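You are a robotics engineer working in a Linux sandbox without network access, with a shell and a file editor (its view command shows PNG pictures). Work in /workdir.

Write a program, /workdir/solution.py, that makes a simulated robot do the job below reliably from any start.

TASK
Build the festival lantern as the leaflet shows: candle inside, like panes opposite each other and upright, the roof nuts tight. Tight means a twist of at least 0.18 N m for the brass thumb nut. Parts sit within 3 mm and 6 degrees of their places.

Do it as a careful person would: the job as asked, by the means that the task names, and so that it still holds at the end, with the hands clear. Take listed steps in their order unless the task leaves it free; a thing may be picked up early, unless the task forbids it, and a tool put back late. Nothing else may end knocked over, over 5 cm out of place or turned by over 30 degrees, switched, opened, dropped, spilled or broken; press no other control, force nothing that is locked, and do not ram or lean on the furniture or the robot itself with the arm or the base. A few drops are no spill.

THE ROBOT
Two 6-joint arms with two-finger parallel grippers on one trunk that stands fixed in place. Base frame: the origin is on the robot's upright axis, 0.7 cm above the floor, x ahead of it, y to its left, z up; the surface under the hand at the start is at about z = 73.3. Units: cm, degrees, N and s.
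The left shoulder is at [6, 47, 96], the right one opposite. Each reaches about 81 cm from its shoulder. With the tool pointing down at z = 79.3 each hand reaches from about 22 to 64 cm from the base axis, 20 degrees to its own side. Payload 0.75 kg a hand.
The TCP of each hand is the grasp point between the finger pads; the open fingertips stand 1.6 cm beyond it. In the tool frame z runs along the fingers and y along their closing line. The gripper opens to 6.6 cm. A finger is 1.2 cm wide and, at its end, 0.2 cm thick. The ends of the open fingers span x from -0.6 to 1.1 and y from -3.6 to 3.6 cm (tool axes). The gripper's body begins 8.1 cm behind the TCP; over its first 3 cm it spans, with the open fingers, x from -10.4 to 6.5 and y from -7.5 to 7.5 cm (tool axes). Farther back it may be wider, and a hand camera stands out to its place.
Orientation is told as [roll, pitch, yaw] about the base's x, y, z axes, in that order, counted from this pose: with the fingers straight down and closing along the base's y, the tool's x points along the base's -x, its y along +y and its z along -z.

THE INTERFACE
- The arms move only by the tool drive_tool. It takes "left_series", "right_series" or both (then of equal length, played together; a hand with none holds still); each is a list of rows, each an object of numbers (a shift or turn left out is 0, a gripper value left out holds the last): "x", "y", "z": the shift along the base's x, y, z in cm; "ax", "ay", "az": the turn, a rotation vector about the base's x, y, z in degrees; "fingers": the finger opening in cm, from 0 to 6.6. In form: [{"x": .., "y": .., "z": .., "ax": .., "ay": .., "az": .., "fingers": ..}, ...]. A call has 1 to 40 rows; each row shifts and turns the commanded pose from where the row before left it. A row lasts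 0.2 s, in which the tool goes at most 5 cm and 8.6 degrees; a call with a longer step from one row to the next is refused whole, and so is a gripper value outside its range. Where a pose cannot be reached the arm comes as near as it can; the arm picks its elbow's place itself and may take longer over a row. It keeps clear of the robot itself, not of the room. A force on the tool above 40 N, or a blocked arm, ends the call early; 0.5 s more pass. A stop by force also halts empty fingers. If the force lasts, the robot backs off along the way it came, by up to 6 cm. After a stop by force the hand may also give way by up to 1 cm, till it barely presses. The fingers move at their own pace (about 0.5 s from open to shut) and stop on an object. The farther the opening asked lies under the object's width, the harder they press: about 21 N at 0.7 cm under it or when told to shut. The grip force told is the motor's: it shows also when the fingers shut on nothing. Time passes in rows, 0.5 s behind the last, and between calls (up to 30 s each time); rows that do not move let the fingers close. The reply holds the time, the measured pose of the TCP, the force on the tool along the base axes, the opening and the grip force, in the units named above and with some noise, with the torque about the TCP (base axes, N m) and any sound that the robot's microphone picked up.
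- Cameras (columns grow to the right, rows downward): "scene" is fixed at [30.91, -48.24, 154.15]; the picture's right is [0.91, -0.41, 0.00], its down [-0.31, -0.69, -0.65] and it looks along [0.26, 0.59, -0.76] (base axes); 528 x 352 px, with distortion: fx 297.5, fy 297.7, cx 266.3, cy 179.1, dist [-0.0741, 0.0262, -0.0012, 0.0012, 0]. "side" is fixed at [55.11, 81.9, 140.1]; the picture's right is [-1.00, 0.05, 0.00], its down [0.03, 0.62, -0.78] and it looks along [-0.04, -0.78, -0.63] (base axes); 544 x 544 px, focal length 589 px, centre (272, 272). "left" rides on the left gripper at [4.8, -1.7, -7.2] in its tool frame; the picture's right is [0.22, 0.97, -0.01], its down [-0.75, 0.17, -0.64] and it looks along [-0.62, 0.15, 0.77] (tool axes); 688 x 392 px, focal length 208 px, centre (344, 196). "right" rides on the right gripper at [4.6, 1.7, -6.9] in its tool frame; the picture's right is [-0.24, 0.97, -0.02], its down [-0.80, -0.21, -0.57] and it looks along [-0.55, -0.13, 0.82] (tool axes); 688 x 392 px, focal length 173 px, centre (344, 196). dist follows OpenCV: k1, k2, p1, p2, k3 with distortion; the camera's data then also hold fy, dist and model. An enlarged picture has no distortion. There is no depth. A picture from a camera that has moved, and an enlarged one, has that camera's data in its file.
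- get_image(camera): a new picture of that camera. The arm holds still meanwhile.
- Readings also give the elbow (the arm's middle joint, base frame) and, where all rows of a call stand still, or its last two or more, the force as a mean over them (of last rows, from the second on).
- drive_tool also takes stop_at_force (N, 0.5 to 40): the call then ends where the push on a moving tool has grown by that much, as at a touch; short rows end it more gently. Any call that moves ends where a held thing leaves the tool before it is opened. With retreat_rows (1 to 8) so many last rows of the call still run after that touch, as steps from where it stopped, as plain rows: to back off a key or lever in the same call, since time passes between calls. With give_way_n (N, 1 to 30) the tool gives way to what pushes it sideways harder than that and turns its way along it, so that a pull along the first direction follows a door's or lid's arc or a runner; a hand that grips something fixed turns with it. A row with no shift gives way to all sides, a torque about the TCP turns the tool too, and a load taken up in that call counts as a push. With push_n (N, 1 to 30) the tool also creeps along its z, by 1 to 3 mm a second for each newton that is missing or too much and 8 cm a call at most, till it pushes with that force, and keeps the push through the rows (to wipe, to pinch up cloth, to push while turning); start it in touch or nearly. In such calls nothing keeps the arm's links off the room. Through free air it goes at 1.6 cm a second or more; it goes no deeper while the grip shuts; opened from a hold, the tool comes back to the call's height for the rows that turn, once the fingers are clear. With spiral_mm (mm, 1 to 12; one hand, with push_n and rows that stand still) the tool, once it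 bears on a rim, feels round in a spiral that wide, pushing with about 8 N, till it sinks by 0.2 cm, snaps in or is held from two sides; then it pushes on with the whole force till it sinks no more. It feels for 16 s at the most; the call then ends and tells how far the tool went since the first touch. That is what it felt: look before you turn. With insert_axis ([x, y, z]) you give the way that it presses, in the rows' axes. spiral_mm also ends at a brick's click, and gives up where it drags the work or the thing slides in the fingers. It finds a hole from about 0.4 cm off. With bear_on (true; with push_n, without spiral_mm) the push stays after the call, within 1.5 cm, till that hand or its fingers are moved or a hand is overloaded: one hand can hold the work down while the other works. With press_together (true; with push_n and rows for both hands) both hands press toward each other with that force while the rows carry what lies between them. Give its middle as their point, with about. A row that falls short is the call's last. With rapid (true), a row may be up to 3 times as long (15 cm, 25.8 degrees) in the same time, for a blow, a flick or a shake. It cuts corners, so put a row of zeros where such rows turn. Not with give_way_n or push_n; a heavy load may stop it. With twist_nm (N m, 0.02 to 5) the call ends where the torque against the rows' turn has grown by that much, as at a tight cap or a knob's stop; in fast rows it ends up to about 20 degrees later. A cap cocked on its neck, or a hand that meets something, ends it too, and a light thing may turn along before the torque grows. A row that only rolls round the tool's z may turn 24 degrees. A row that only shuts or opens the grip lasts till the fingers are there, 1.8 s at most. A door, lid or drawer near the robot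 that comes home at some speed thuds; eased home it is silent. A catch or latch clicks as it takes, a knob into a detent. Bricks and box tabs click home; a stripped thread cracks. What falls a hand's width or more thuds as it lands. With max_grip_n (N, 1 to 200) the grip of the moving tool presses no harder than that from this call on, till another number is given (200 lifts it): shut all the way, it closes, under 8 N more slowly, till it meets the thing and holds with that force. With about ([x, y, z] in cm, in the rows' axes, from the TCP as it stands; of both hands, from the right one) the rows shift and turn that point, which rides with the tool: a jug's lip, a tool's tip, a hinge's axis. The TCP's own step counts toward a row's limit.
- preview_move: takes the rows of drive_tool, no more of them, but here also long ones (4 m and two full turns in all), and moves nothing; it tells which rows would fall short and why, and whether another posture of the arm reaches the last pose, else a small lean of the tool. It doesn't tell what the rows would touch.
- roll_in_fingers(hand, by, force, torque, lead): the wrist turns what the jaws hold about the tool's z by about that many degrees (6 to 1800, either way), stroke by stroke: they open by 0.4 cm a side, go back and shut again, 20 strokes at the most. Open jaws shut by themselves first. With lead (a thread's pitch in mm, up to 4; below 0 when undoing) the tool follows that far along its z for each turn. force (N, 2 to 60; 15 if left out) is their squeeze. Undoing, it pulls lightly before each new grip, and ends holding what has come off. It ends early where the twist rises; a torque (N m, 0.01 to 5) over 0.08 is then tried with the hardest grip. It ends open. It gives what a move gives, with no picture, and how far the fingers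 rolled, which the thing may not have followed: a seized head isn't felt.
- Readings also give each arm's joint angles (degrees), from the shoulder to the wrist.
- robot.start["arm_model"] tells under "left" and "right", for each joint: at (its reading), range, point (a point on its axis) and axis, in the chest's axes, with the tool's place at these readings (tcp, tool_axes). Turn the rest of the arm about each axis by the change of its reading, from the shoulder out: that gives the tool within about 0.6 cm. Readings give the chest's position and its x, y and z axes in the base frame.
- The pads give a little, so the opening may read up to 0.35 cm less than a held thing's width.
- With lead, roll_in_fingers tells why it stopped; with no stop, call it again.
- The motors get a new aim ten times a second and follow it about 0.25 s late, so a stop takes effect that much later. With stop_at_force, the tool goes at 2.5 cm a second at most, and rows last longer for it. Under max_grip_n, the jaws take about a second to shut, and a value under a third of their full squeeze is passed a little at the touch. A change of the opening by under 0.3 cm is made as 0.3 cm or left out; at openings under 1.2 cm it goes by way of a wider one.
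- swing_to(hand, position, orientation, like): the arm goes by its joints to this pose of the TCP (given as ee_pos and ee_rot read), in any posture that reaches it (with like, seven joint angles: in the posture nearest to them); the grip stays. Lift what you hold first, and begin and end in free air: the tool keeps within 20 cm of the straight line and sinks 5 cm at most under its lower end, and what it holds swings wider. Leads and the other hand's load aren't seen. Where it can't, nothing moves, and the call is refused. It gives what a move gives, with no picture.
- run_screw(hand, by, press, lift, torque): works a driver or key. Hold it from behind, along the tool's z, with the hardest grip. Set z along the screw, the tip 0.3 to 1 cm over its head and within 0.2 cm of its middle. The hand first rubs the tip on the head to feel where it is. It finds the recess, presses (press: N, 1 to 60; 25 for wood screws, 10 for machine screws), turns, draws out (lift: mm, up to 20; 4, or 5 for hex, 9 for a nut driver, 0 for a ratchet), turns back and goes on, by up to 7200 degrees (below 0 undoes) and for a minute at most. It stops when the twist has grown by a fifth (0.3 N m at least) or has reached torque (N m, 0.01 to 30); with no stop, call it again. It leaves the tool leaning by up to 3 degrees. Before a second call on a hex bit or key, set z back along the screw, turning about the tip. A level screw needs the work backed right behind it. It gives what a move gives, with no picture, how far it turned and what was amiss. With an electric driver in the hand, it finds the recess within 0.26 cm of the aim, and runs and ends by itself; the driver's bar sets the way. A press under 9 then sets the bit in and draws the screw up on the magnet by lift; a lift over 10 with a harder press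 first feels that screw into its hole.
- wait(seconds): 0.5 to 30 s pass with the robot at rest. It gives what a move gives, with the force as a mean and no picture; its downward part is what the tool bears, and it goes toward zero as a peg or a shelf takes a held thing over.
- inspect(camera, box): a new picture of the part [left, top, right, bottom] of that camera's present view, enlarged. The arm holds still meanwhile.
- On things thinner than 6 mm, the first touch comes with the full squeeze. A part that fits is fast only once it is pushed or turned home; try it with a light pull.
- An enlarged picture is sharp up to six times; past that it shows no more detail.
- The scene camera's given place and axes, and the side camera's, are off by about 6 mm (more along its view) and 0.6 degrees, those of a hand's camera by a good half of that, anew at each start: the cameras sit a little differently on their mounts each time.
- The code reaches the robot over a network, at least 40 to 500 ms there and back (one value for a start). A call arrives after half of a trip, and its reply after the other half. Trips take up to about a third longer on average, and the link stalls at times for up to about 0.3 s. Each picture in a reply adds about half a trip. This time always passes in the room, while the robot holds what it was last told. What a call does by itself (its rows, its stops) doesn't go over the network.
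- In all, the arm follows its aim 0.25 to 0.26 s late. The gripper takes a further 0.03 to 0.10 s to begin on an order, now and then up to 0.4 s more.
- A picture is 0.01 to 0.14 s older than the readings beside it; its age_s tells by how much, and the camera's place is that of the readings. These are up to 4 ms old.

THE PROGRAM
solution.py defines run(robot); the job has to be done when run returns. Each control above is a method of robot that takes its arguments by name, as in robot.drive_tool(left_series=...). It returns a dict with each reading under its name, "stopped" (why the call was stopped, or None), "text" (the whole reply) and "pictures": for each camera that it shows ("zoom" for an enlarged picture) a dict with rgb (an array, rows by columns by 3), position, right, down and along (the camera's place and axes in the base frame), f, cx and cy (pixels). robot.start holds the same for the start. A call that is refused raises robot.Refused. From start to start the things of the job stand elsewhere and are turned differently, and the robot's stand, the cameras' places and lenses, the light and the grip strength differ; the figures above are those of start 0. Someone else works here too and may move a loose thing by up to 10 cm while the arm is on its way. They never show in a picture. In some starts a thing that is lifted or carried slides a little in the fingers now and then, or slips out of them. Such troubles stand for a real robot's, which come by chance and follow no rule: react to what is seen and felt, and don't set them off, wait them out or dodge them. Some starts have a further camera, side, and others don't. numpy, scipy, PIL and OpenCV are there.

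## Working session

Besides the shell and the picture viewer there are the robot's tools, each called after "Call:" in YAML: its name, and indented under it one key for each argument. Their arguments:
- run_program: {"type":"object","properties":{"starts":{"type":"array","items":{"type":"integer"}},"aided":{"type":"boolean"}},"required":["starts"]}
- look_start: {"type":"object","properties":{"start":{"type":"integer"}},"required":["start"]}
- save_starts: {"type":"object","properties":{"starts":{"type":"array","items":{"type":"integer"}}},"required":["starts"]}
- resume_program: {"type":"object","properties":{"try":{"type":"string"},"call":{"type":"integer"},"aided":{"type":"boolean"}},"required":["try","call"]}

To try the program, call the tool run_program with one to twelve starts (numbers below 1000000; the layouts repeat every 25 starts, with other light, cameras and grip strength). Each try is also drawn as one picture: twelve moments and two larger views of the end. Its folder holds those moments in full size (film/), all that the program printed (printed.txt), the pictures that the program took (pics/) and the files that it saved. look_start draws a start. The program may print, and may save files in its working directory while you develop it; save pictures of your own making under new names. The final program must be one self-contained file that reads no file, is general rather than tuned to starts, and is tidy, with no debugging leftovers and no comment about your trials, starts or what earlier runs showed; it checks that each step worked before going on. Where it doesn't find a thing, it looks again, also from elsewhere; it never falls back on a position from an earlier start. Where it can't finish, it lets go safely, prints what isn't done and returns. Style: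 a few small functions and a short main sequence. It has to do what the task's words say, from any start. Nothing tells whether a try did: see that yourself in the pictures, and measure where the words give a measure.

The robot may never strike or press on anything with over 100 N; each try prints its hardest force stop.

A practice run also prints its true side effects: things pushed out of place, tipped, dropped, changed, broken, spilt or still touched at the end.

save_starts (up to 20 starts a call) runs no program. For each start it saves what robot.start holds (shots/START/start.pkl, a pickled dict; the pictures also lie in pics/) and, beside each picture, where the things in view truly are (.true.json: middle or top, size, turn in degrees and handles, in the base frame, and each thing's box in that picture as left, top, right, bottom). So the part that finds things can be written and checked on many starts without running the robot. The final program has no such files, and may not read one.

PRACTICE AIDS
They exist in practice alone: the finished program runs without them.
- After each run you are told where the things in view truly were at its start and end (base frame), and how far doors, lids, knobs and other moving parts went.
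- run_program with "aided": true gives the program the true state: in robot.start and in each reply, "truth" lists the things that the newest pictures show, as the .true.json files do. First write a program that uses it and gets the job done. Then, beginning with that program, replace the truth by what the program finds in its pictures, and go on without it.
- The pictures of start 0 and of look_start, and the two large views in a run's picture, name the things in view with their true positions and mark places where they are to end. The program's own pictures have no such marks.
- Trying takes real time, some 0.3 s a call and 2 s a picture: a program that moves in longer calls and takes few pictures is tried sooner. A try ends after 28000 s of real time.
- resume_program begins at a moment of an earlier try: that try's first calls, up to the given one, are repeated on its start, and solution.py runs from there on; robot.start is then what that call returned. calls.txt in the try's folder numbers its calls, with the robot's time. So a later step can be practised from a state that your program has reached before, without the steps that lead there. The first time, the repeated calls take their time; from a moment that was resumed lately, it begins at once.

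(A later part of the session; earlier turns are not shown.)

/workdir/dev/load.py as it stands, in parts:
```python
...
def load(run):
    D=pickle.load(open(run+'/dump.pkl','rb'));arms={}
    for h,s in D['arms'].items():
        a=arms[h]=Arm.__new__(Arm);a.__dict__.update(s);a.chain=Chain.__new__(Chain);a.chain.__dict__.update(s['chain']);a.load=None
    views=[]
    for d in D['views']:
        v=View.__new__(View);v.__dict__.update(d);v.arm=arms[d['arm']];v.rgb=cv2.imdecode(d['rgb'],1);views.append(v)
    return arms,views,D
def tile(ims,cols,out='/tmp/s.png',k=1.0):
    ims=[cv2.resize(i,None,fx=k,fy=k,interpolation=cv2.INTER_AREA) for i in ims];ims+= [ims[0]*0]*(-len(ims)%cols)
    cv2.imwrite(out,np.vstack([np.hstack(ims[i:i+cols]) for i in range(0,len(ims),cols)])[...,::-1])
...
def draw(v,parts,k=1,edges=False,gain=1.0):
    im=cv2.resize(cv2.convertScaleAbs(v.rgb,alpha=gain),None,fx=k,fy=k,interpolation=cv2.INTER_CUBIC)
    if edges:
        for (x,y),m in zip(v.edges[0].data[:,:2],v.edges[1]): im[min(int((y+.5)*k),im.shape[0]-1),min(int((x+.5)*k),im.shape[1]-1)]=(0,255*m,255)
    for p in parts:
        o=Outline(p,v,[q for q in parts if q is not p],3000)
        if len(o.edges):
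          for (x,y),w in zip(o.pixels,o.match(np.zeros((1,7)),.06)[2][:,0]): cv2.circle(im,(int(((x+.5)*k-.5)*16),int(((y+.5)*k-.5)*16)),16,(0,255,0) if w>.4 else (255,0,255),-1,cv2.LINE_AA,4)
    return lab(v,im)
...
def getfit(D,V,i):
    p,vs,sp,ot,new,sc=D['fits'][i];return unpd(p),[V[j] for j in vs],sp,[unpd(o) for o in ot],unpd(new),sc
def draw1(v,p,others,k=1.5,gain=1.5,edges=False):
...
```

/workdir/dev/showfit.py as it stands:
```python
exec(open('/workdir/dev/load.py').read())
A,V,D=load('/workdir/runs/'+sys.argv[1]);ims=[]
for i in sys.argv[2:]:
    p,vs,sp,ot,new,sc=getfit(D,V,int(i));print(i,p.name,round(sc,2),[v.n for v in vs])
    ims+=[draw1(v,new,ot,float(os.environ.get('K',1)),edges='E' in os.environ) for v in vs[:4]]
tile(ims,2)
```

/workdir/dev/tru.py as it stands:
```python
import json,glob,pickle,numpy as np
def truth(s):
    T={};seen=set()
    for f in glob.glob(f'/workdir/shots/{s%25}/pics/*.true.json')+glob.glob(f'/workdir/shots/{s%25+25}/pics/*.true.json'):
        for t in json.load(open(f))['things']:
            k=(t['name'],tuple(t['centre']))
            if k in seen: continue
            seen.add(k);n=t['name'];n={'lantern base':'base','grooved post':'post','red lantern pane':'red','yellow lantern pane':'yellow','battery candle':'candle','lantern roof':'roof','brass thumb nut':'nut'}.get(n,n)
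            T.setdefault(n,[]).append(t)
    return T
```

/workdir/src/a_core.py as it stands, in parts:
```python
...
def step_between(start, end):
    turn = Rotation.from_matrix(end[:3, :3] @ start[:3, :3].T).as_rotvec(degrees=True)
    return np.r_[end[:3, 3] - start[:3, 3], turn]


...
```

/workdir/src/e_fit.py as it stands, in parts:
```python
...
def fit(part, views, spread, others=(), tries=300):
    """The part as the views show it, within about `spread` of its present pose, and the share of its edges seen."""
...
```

View /tmp/s.png

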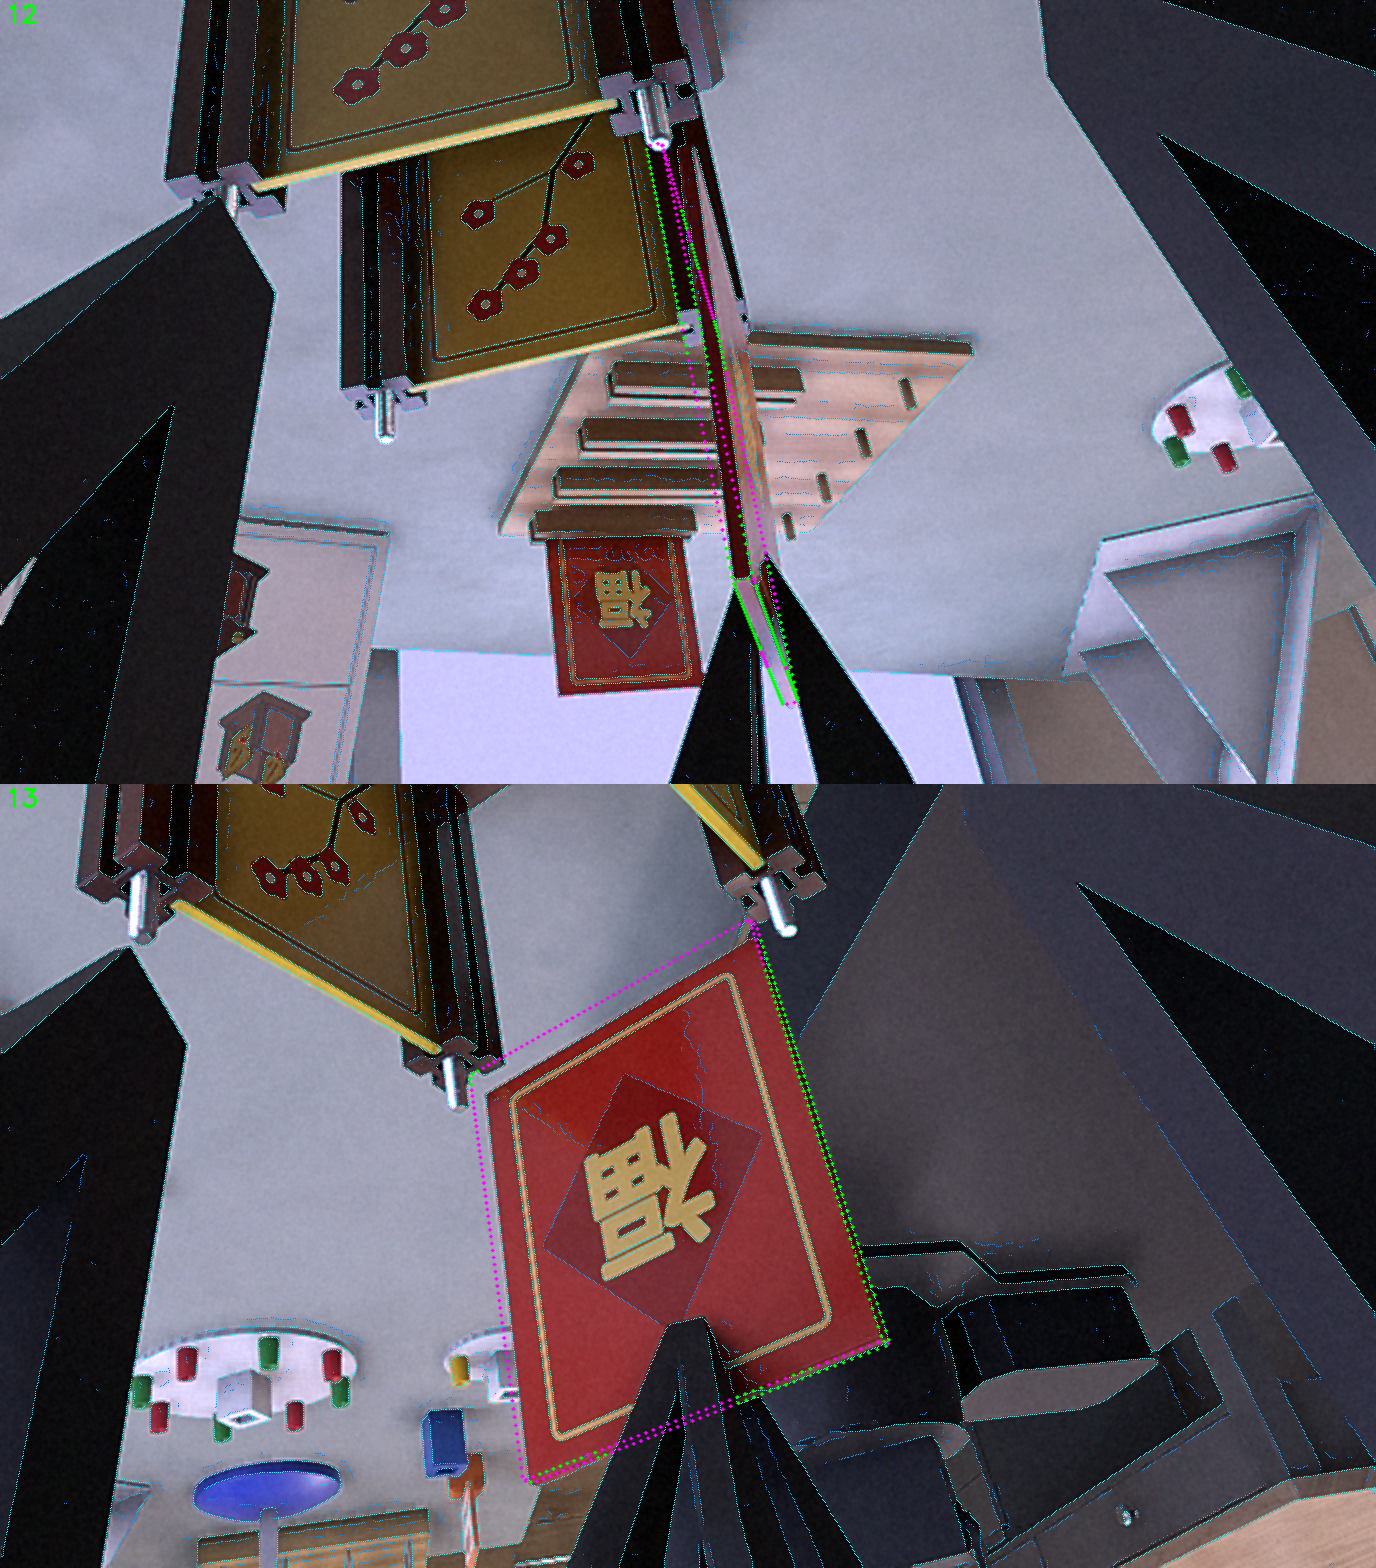

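```bash
cd /workdir && rm /tmp/s.png; sed -i 's/len(o.edges)/len(o.pixels)/' dev/load.py; sed -i '1a import os;os.path.exists("/tmp/s.png") and os.remove("/tmp/s.png")' dev/showfit.py; python3 dev/showfit.py 031_start22 12 13; grep -B1 -m4 '^down' runs/031_start22/debug.txt | cut -c1-140
```

```text
12 base 0.53 [12, 13]
13 roof 0.53 [12, 13]
    . t664.2 r n5 [32.02  5.82 95.61] lag[-0.02  0.87  0.13 -0.24  0.35  0.43] gap 2.29 30N F[1.1, 0.8, 0.1]   
down 1.500 [-0.06  0.07  0.12  0.45  0.09  0.23] [1.1, 0.8, 0.1]
    . t665.8 r n4 [32.09  5.86 95.37] lag[-0.03  0.83  0.26 -0.13  0.32  0.28] gap 2.29 30N F[0.2, -0.1, 0.1]   
down 1.200 [-0.04  0.15  0.19  0.49  0.02  0.09] [0.2, -0.1, 0.1]
    . t667.5 r n5 [32.05  5.82 95.04] lag[-0.02  0.97  0.17 -0.15  0.34  0.52] gap 2.29 30N F[0.6, -0.1, 0.6]   
down 0.825 [-0.03  0.1   0.23  0.59  0.01  0.28] [0.6, -0.1, 0.6]
    . t669.2 r n5 [32.15  5.94 95.03] lag[ 0.01  1.23  0.47 -0.05  0.36  0.27] gap 2.29 30N F[-0.2, -1.2, 3.3]   
down 0.356 [-0.06  0.3   0.69  1.08  0.19  0.03] [-0.2, -1.2, 3.3]
```

View /tmp/s.png

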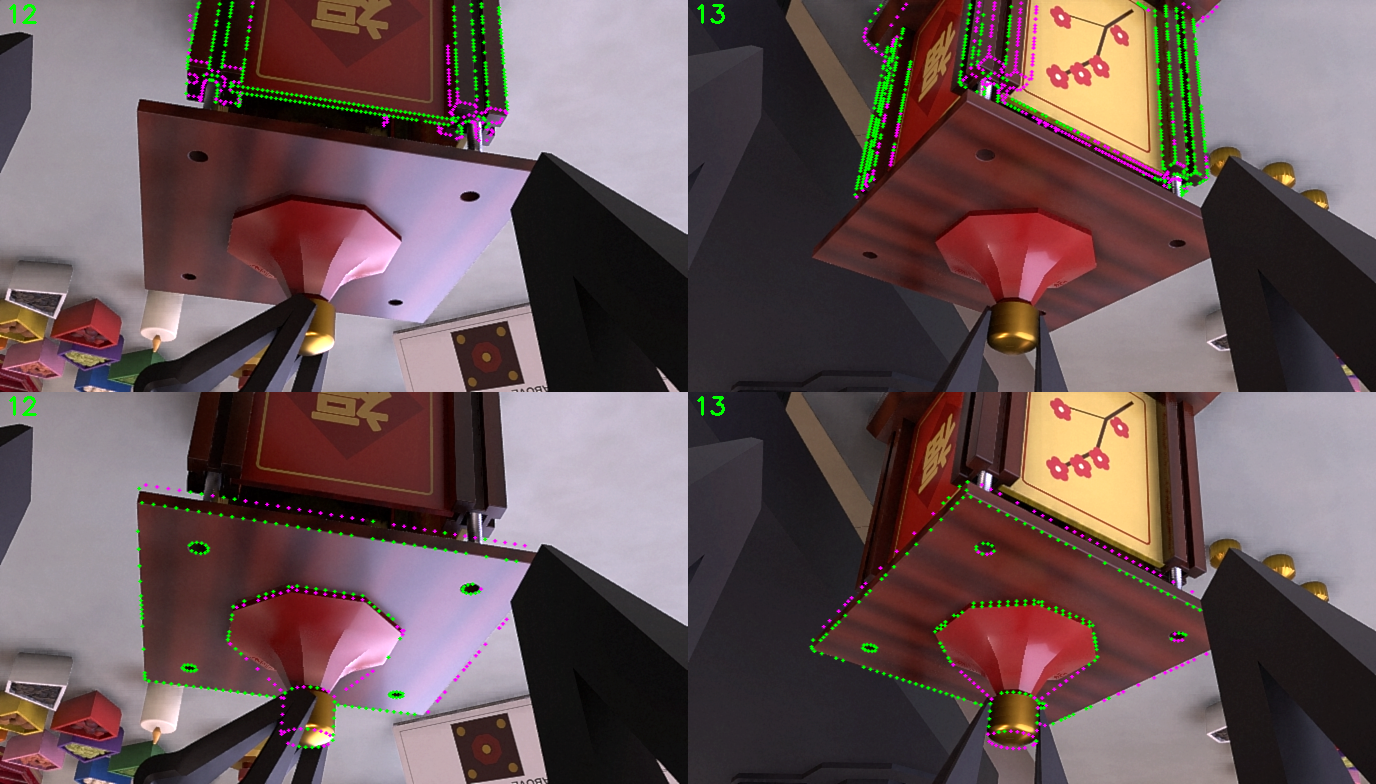

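```bash
cd /workdir && cat > /tmp/p.py <<'E'
exec(open('dev/load.py').read())
A,V,D=load('runs/031_start22')
p,vs,sp,ot,new,sc=getfit(D,V,12)
for w in ([vs[0]],[vs[1]],vs):
    q,sc=fit(new,w,np.array([.5,.5,.5,.05,.05,2,0]),ot,1000);print(round(sc,2),step_between(new.pose,q.pose))
print(new.pose)
ims=[draw1(v,new,ot,3,gain=2.2)[:700,300:1700] for v in vs]
tile(ims,1)
E
python3 /tmp/p.py
```

```text
0.59 [ 0.09 -0.03 -0.07  0.   -0.    0.17]
0.57 [-0.02  0.1  -0.08  0.01 -0.01  1.01]
0.53 [-0.   -0.    0.01 -0.   -0.   -0.03]
[[ 0.71  0.7   0.01 31.87]
 [-0.7   0.71  0.    6.15]
 [-0.01 -0.01  1.   74.  ]
 [ 0.    0.    0.    1.  ]]
```

View /tmp/s.png

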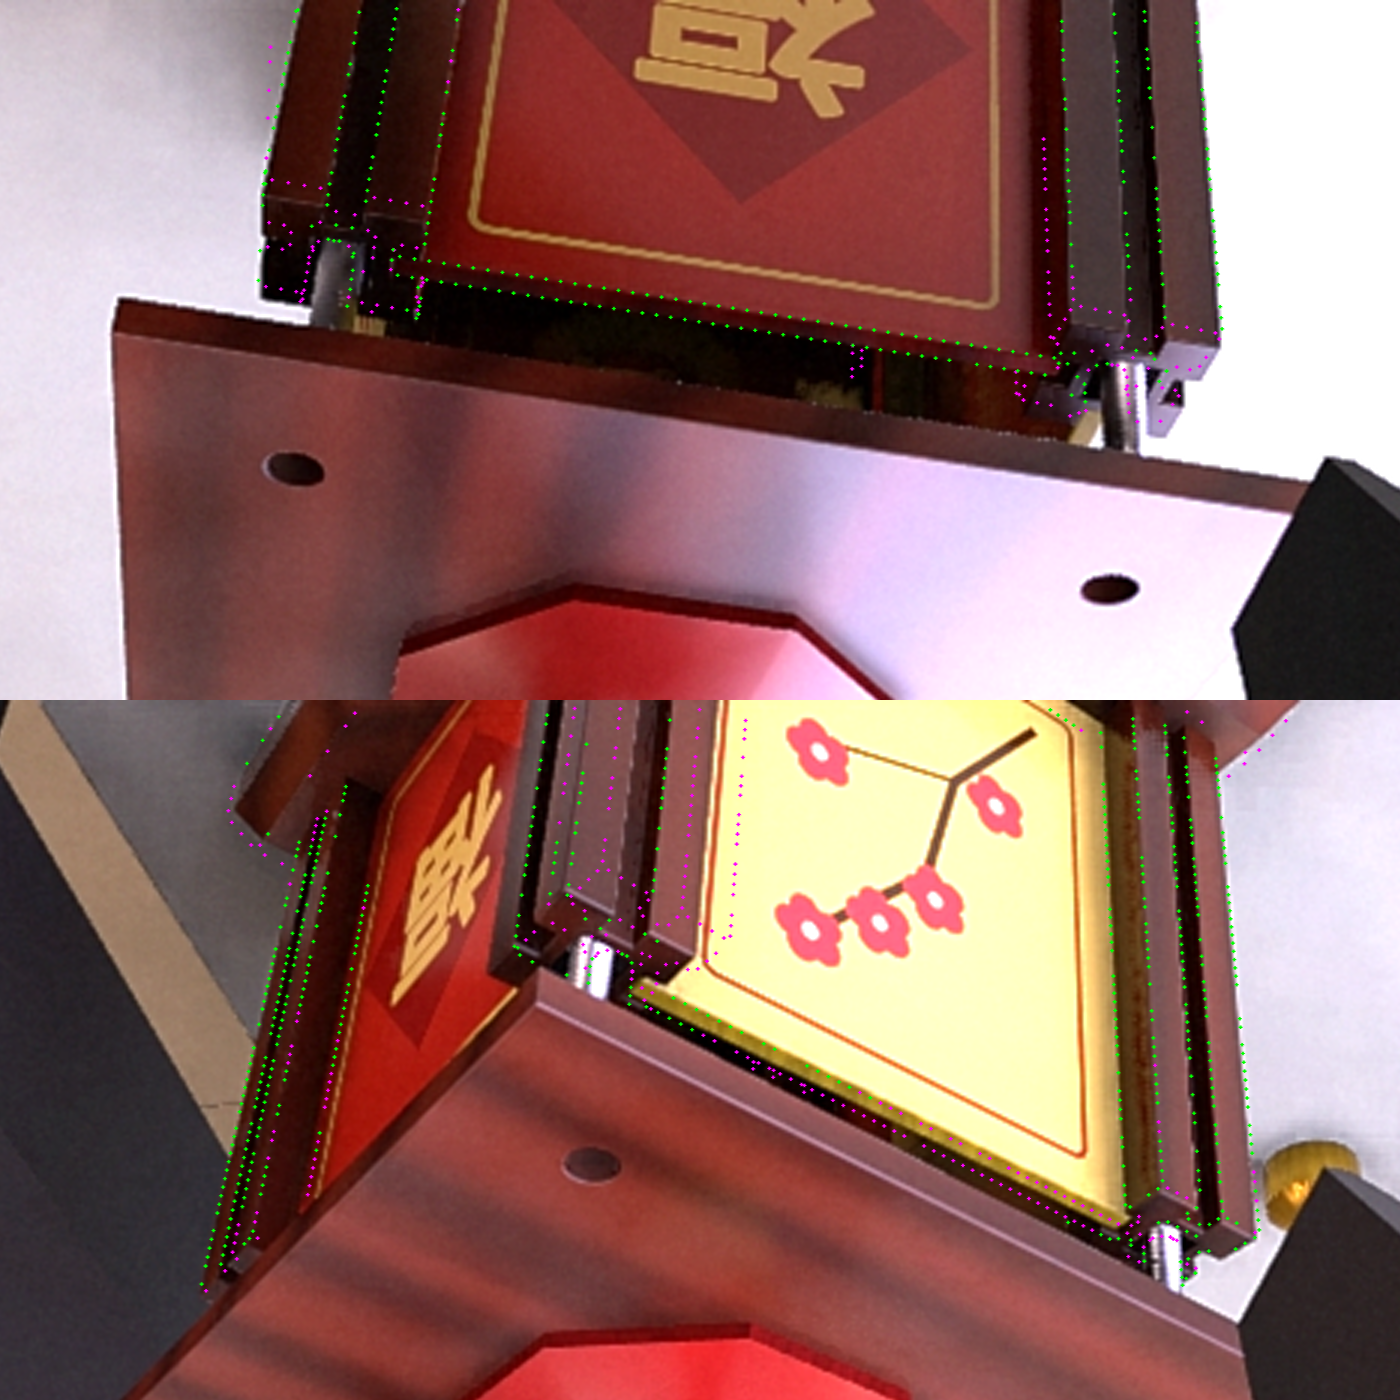

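```bash
cd /workdir; ls; wc -l src/* dev/* exp/*; cat src/a_core.py src/b_arm.py
```

```text
__pycache__
cal
dev
exp
pics
runs
sheet.py
shots
solution.py
src
start0
stats.py
   134 src/a_core.py
   189 src/b_arm.py
    74 src/c_calib.py
    84 src/d_shapes.py
    90 src/e_fit.py
    31 dev/base0.py
     2 dev/build.sh
     6 dev/cal_all.py
    40 dev/debug.py
    23 dev/dims.py
    32 dev/fitkin.py
    42 dev/kin.py
    54 dev/load.py
    15 dev/mkpreset.py
     7 dev/preset.py
    65 dev/sfm.py
    13 dev/shapes0.py
     7 dev/showfit.py
    10 dev/tru.py
    18 dev/truthfit.py
     8 exp/cal22.py
    32 exp/e1.py
    24 exp/e10.py
    26 exp/e2.py
    33 exp/e3.py
    21 exp/e4.py
     7 exp/e5.py
    17 exp/e6.py
    26 exp/e7.py
    28 exp/e8.py
    22 exp/e9.py
    98 exp/lib.py
  1278 total
"""Builds the festival lantern with two soft arms and their hand cameras.

Poses are 4 x 4 matrices in the base frame; lengths are in cm and angles in degrees.
"""
import copy
import itertools
from dataclasses import dataclass, field, replace
from functools import cached_property

import cv2
import numpy as np
from scipy import ndimage, sparse
from scipy.spatial import ConvexHull, KDTree
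from scipy.spatial.transform import Rotation


class Failure(Exception):
    """A step that could not be done."""


# ---------------------------------------------------------------- poses and fitting

def pose(shift=(0, 0, 0), turn=(0, 0, 0)):
    matrix = np.eye(4)
    matrix[:3, :3] = cv2.Rodrigues(np.radians(np.asarray(turn, float)))[0]
    matrix[:3, 3] = shift
    return matrix


def frame(axes, origin):
    return pose(origin, Rotation.from_matrix(np.transpose(axes)).as_rotvec(degrees=True))


def upright(position, yaw=0.0):
    return pose(position, (0, 0, yaw))


def raised(matrix, height):
    return pose((0, 0, height)) @ matrix


def inverse(matrix):
    return np.linalg.inv(matrix)


def carry(matrix, points):
    return np.asarray(points, float) @ matrix[:3, :3].T + matrix[:3, 3]


def nudged(matrix, step):
    """The pose shifted by step[:3] and turned about its own origin by step[3:]."""
    return pose(matrix[:3, 3] + step[:3], step[3:6]) @ pose(-matrix[:3, 3]) @ matrix


def step_between(start, end):
    turn = Rotation.from_matrix(end[:3, :3] @ start[:3, :3].T).as_rotvec(degrees=True)
    return np.r_[end[:3, 3] - start[:3, 3], turn]


def yaw_of(matrix):
    return np.degrees(np.arctan2(matrix[1, 0], matrix[0, 0]))


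def tilt_of(matrix):
    return np.degrees(np.arccos(np.clip(matrix[2, 2], -1, 1)))


def wrapped(angle, period=360):
    return (angle + period / 2) % period - period / 2


def length(vectors):
    return np.linalg.norm(vectors, axis=-1)


def unit(vectors):
    return vectors / (length(vectors)[..., None] + 1e-12)


FINGERS_DOWN = pose(turn=(0, 180, 0))


def hand_pose(position, heading, lean=0.0, roll=0.0):
    """Fingers down, then leaning so that they point a little along the heading."""
    return upright(position, heading) @ pose(turn=(0, -lean, 0)) @ pose(turn=(0, 0, roll)) @ FINGERS_DOWN


def slopes(function, x, step=1e-3):
    """The value of a function and its Jacobian."""
    value = function(x)
    return value, np.stack([(function(x + d) - value) / step for d in np.eye(len(x)) * step], -1)


def fit_step(x, misfit, jacobian, weights, spread):
    """One weighted Gauss-Newton step on unknowns that lie within about `spread` of zero."""
    normal = jacobian.T @ (jacobian * weights[:, None]) + np.diag(spread ** -2.0)
    return x - np.linalg.solve(normal, jacobian.T @ (misfit * weights) + x * spread ** -2.0)


# ---------------------------------------------------------------- the arms

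class Chain:
    """The kinematics of one arm: waist, shoulder, elbow, forearm roll, wrist and hand roll."""

    def __init__(self, start, side):
        model = start["arm_model"][side]
        shoulder, elbow, wrist = np.array(model["point"])[[1, 3, 5]]
        self.shoulder = shoulder + start["chest position"]
        self.upper, self.fore, self.hand = length(np.diff([shoulder, elbow, wrist, model["tcp"]], axis=0))
        self.crook = np.degrees(np.arctan2(length((elbow - shoulder)[:2]), (elbow - shoulder)[2])) - model["at"][1]
        self.limits = np.delete(model["range"], 2, axis=0)

    def forward(self, angles):
        waist, shoulder, elbow, forearm, wrist, roll = angles
        return (upright(self.shoulder, waist) @ pose(turn=(0, shoulder + self.crook, 0))
                @ pose((0, 0, self.upper), (0, elbow - self.crook, 0)) @ upright((0, 0, self.fore), forearm)
                @ pose(turn=(0, wrist, 0)) @ upright((0, 0, self.hand), roll))

    def solve(self, tool):
        """The joint angles, elbow up, for a pose of the tool; out of reach, those of the stretched arm."""
        x, y, z = wrist = carry(tool, (0, 0, -self.hand)) - self.shoulder
        bend = np.arccos(min(1, (wrist @ wrist - self.upper ** 2 - self.fore ** 2) / (2 * self.upper * self.fore)))
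        rise = np.arctan2(np.hypot(x, y), z) - np.arctan2(np.sin(bend), self.upper / self.fore + np.cos(bend))
        waist, rise, bend = np.degrees([np.arctan2(y, x), rise, bend])
        hand = pose(turn=(0, -rise - bend, 0)) @ pose(turn=(0, 0, -waist)) @ tool
        forearm = wrapped(np.degrees(np.arctan2(hand[1, 2], hand[0, 2])), 180)
        hand = pose(turn=(0, 0, -forearm)) @ hand
        pitch, roll = np.degrees(np.arctan2([hand[0, 2], hand[1, 0]], [hand[2, 2], hand[1, 1]]))
        return np.array([waist, rise - self.crook, bend + self.crook, forearm, pitch, roll])

    def allows(self, angles):
        """Whether a posture keeps off the joints' ends, the stretched elbow and the straight wrist."""
        return (angles[2] > 30 and abs(angles[3]) < 75 and angles[4] > 10
                and np.all((angles > self.limits[:, 0] + 3) & (angles < self.limits[:, 1] - 3)))


def camera_pose(picture):
    return frame([picture["right"], picture["down"], picture["along"]], picture["position"])


class View:
    """A picture from a hand's camera."""

    def __init__(self, arm, picture):
        self.arm, self.gap, self.rgb = arm, arm.gap, np.ascontiguousarray(picture["rgb"])
        self.focal, self.centre = picture["f"], np.array([picture["cx"], picture["cy"]])
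        self.angles = arm.chain.solve(camera_pose(picture) @ inverse(arm.told_seat))
        self.camera = arm.camera(self.angles)
        self.size = np.array(self.rgb.shape[1::-1])

    @property
    def tool(self):
        return self.camera @ inverse(self.arm.seat)

    def project(self, points):
        local = carry(inverse(self.camera), points)
        return local[..., :2] / np.maximum(local[..., 2:], 0.5) * self.focal + self.centre - 0.5

    def shows(self, pixels, margin=2):
        return np.all((pixels > margin) & (pixels < self.size - 1 - margin), axis=-1)

    @cached_property
    def edges(self):
        """The picture's edge points, to be looked up by place and direction, and how marked each is."""
        smooth = cv2.GaussianBlur(np.sqrt(self.rgb + np.float32(8)), (0, 0), 0.7 + self.focal / 1500)
        dx, dy = cv2.Scharr(smooth, -1, 1, 0) / 32, cv2.Scharr(smooth, -1, 0, 1) / 32
        dx, dy = (2 * d - d.mean(2, keepdims=True) for d in (dx, dy))
        tensor = ((dx + 1j * dy) ** 2).sum(2)
        strength = np.sqrt(np.abs(tensor))
        floor = max(0.03, 3 * np.median(strength))
        row, column = np.nonzero(strength > floor)
        angle = np.angle(tensor[row, column]) / 2
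        pixels, normals = np.c_[column, row], np.c_[np.cos(angle), np.sin(angle)]
        before, peak, after = (ndimage.map_coordinates(strength, (pixels + k * normals).T[::-1], order=1)
                               for k in (-1, 0, 1))
        keep = (peak > before) & (peak > after)
        shift = (after - before)[keep] / (4 * peak - 2 * before - 2 * after)[keep]
        points = pixels[keep] + shift[:, None] * normals[keep]
        return KDTree(self.keyed(points, normals[keep])), np.minimum(1, np.sqrt(peak[keep] / (4 * floor)))

    def keyed(self, pixels, normals):
        x, y = normals[..., :1], normals[..., 1:]
        return np.concatenate([pixels, (x * x - y * y) * self.focal / 80, 2 * x * y * self.focal / 80], -1)


class Arm:
    """One arm: goes to true poses in spite of the sag and the friction of its joints."""

    def __init__(self, robot, side):
        self.robot, self.side, self.sign = robot, side, 1 if side == "left" else -1
        self.chain = Chain(robot.start, side)
        self.lens = robot.start["pictures"][side]
        model = robot.start["arm_model"][side]
        tool = frame(model["tool_axes"], np.add(model["tcp"], robot.start["chest position"]))
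        self.told_seat = inverse(tool) @ camera_pose(self.lens)
        self.correct(np.zeros(15))
        self.note(robot.start)
        self.sag = np.array([0, -0.8, -0.6, 0, 0, 0])
        self.friction = np.array([0.1, 0.72, 0.35, 0.1, 0.1, 0.1])
        self.load = self.grip = None
        self.renew_order()

    def correct(self, errors):
        """Takes into account the errors of the joints' zeros, of the camera's seat and of the arm's place."""
        self.errors = errors
        self.zeros, self.seat = errors[:6], pose(errors[6:9], errors[9:12]) @ self.told_seat
        middle = hand_pose((48, 25 * self.sign, 95), 0)
        slip = self.chain.forward(self.chain.solve(middle) + self.zeros) - middle
        self.place = pose(errors[12:] - slip[:3, 3])

    def note(self, reply):
        turn = Rotation.from_euler("xyz", reply[f"{self.side}_ee_rot"], degrees=True).as_rotvec(degrees=True)
        self.angles = self.chain.solve(pose(reply[f"{self.side}_ee_pos"], turn) @ FINGERS_DOWN)
        self.gap = reply[f"{self.side}_finger_gap"]
        self.reply = reply

    @property
    def tool(self):
        return self.place @ self.chain.forward(self.angles + self.zeros)

    def camera(self, angles):
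        return self.place @ self.chain.forward(angles + self.zeros) @ self.seat

    def bearing(self, point):
        return np.degrees(np.arctan2(point[1] - self.chain.shoulder[1], point[0] - self.chain.shoulder[0]))

    def posture(self, goal):
        """The joints' readings that truly put the tool at the goal."""
        return self.chain.solve(inverse(self.place) @ goal) - self.zeros

    def reaches(self, *goals):
        return all(self.chain.allows(self.posture(goal)) for goal in goals)

    def renew_order(self):
        """Gives the arm an absolute order where it stands, for the rows of later calls to count from."""
        self.order = self.angles + self.sag
        goal = self.chain.forward(self.order) @ FINGERS_DOWN
        turn = Rotation.from_matrix(goal[:3, :3]).as_euler("xyz", degrees=True)
        self.note(self.robot.swing_to(hand=self.side, position=goal[:3, 3].tolist(), orientation=turn.tolist()))

    def drive(self, orders, fingers=None, **options):
        """Sends joint orders as rows of tool steps; False if the call was stopped."""
        for first in range(0, len(orders), 40):
            part = orders[first:first + 40]
            tools = [self.chain.forward(order) for order in [self.order, *part]]
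            rows = [dict(zip(("x", "y", "z", "ax", "ay", "az"), step_between(a, b).tolist()))
                    for a, b in zip(tools, tools[1:])]
            if fingers is not None:
                rows[0]["fingers"] = float(np.clip(fingers, 0, 6.6))
            self.note(self.robot.drive_tool(**{f"{self.side}_series": rows}, **options))
            self.order = np.array(part[-1])
            TRACE(self, rows, options)
            if self.reply["stopped"]:
                self.order = self.angles + self.sag
                return False
        return True

    def follow(self, postures, pace=1.0, fingers=None, learn=True):
        """Glides through the postures, leading each joint by its friction."""
        path = np.array([self.angles, *postures])
        tools = [self.chain.forward(angles) for angles in path]
        steps = np.array([step_between(a, b) for a, b in zip(tools, tools[1:])])
        cost = np.r_[0, np.cumsum(np.maximum(length(steps[:, :3]) / 2.2, length(steps[:, 3:]) / 4.5) + 1e-6)]
        count = int(cost[-1] / pace) + 4
        eased = (1 - np.cos(np.linspace(0, np.pi, count + 1))) / 2 * cost[-1]
        aims = np.transpose([np.interp(eased, cost, joint) for joint in path.T])
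        ways = np.tanh(np.diff(aims, axis=0) / np.diff(eased)[:, None] * min(cost[-1], 1) / 0.08)
        done = self.drive(aims[1:] + self.sag + self.friction * ways, fingers)
        if done and learn:
            self.sag += 0.4 * np.clip(path[-1] - self.angles, -1.5, 1.5)
        return done

    def line(self, goal, start=None):
        """The postures along the straight way to the goal."""
        start = self.tool if start is None else start
        step = step_between(start, goal)
        count = int(max(length(step[:3]), length(step[3:]) / 4)) + 1
        if not self.reaches(goal):
            raise Failure(f"the {self.side} hand cannot reach {goal[:3, 3].round()}")
        return [self.posture(nudged(start, step * (k + 1) / count)) for k in range(count)]

    def move(self, goal, **how):
        return self.follow(self.line(goal), **how)

    def swing(self, goal, **how):
        """Goes to a pose by turning the joints evenly."""
        return self.follow(np.linspace(self.angles, self.line(goal, goal)[0], 30)[1:], **how)

    def look(self, around=None):
        """A new picture; enlarged to the given points, if any."""
        if around is not None:
            local = carry(inverse(self.camera(self.angles)), around)
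            pixels = local[:, :2] / np.maximum(local[:, 2:], 0.5) * self.lens["f"] + [self.lens["cx"], self.lens["cy"]]
            size = np.array(self.lens["rgb"].shape[1::-1])
            low, high = np.clip([pixels.min(0) - 8, pixels.max(0) + 8], 0, size)
            half = size / 2 * max(0.2, *((high - low) / size))
            if half[0] < 0.45 * size[0]:
                middle = np.clip((low + high) / 2, half, size - half)
                box = [int(round(v)) for v in (*(middle - half), *(middle + half))]
                return View(self, self.robot.inspect(camera=self.side, box=box)["pictures"]["zoom"])
        return View(self, self.robot.get_image(camera=self.side)["pictures"][self.side])

    def stand(self, x, y, z, heading, lean, roll):
        """Opens the hand and takes it to a pose that is given for the left one and mirrored for the right."""
        self.swing(hand_pose((x, y * self.sign, z), heading * self.sign, lean, roll * self.sign), fingers=OPEN)

    def park(self):
        self.stand(*STATIONS[0])

    def survey(self):
        views = []
        for station in STATIONS:
            self.stand(*station)
            views.append(self.look())
        self.park()
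        return views


OPEN = 6.6
STATIONS = [(30, 44, 102, 0, 20, 0), (44, 50, 101, -15, 20, -15), (58, 50, 100, -50, 20, -40),
            (59, 34, 100, -15, 20, 10), (46, 32, 101, 20, 5, 0), (51, 17, 100, 15, 28, 55),
            (36, 20, 99, 10, 22, 0), (49, 7, 100, -35, 32, 15), (38, 1, 99, -30, 30, 35),
            (28, 10, 104, -45, 5, 0), (42, 27, 99, -30, 35, 0), (50, 26, 100, -70, 10, -45)]
```

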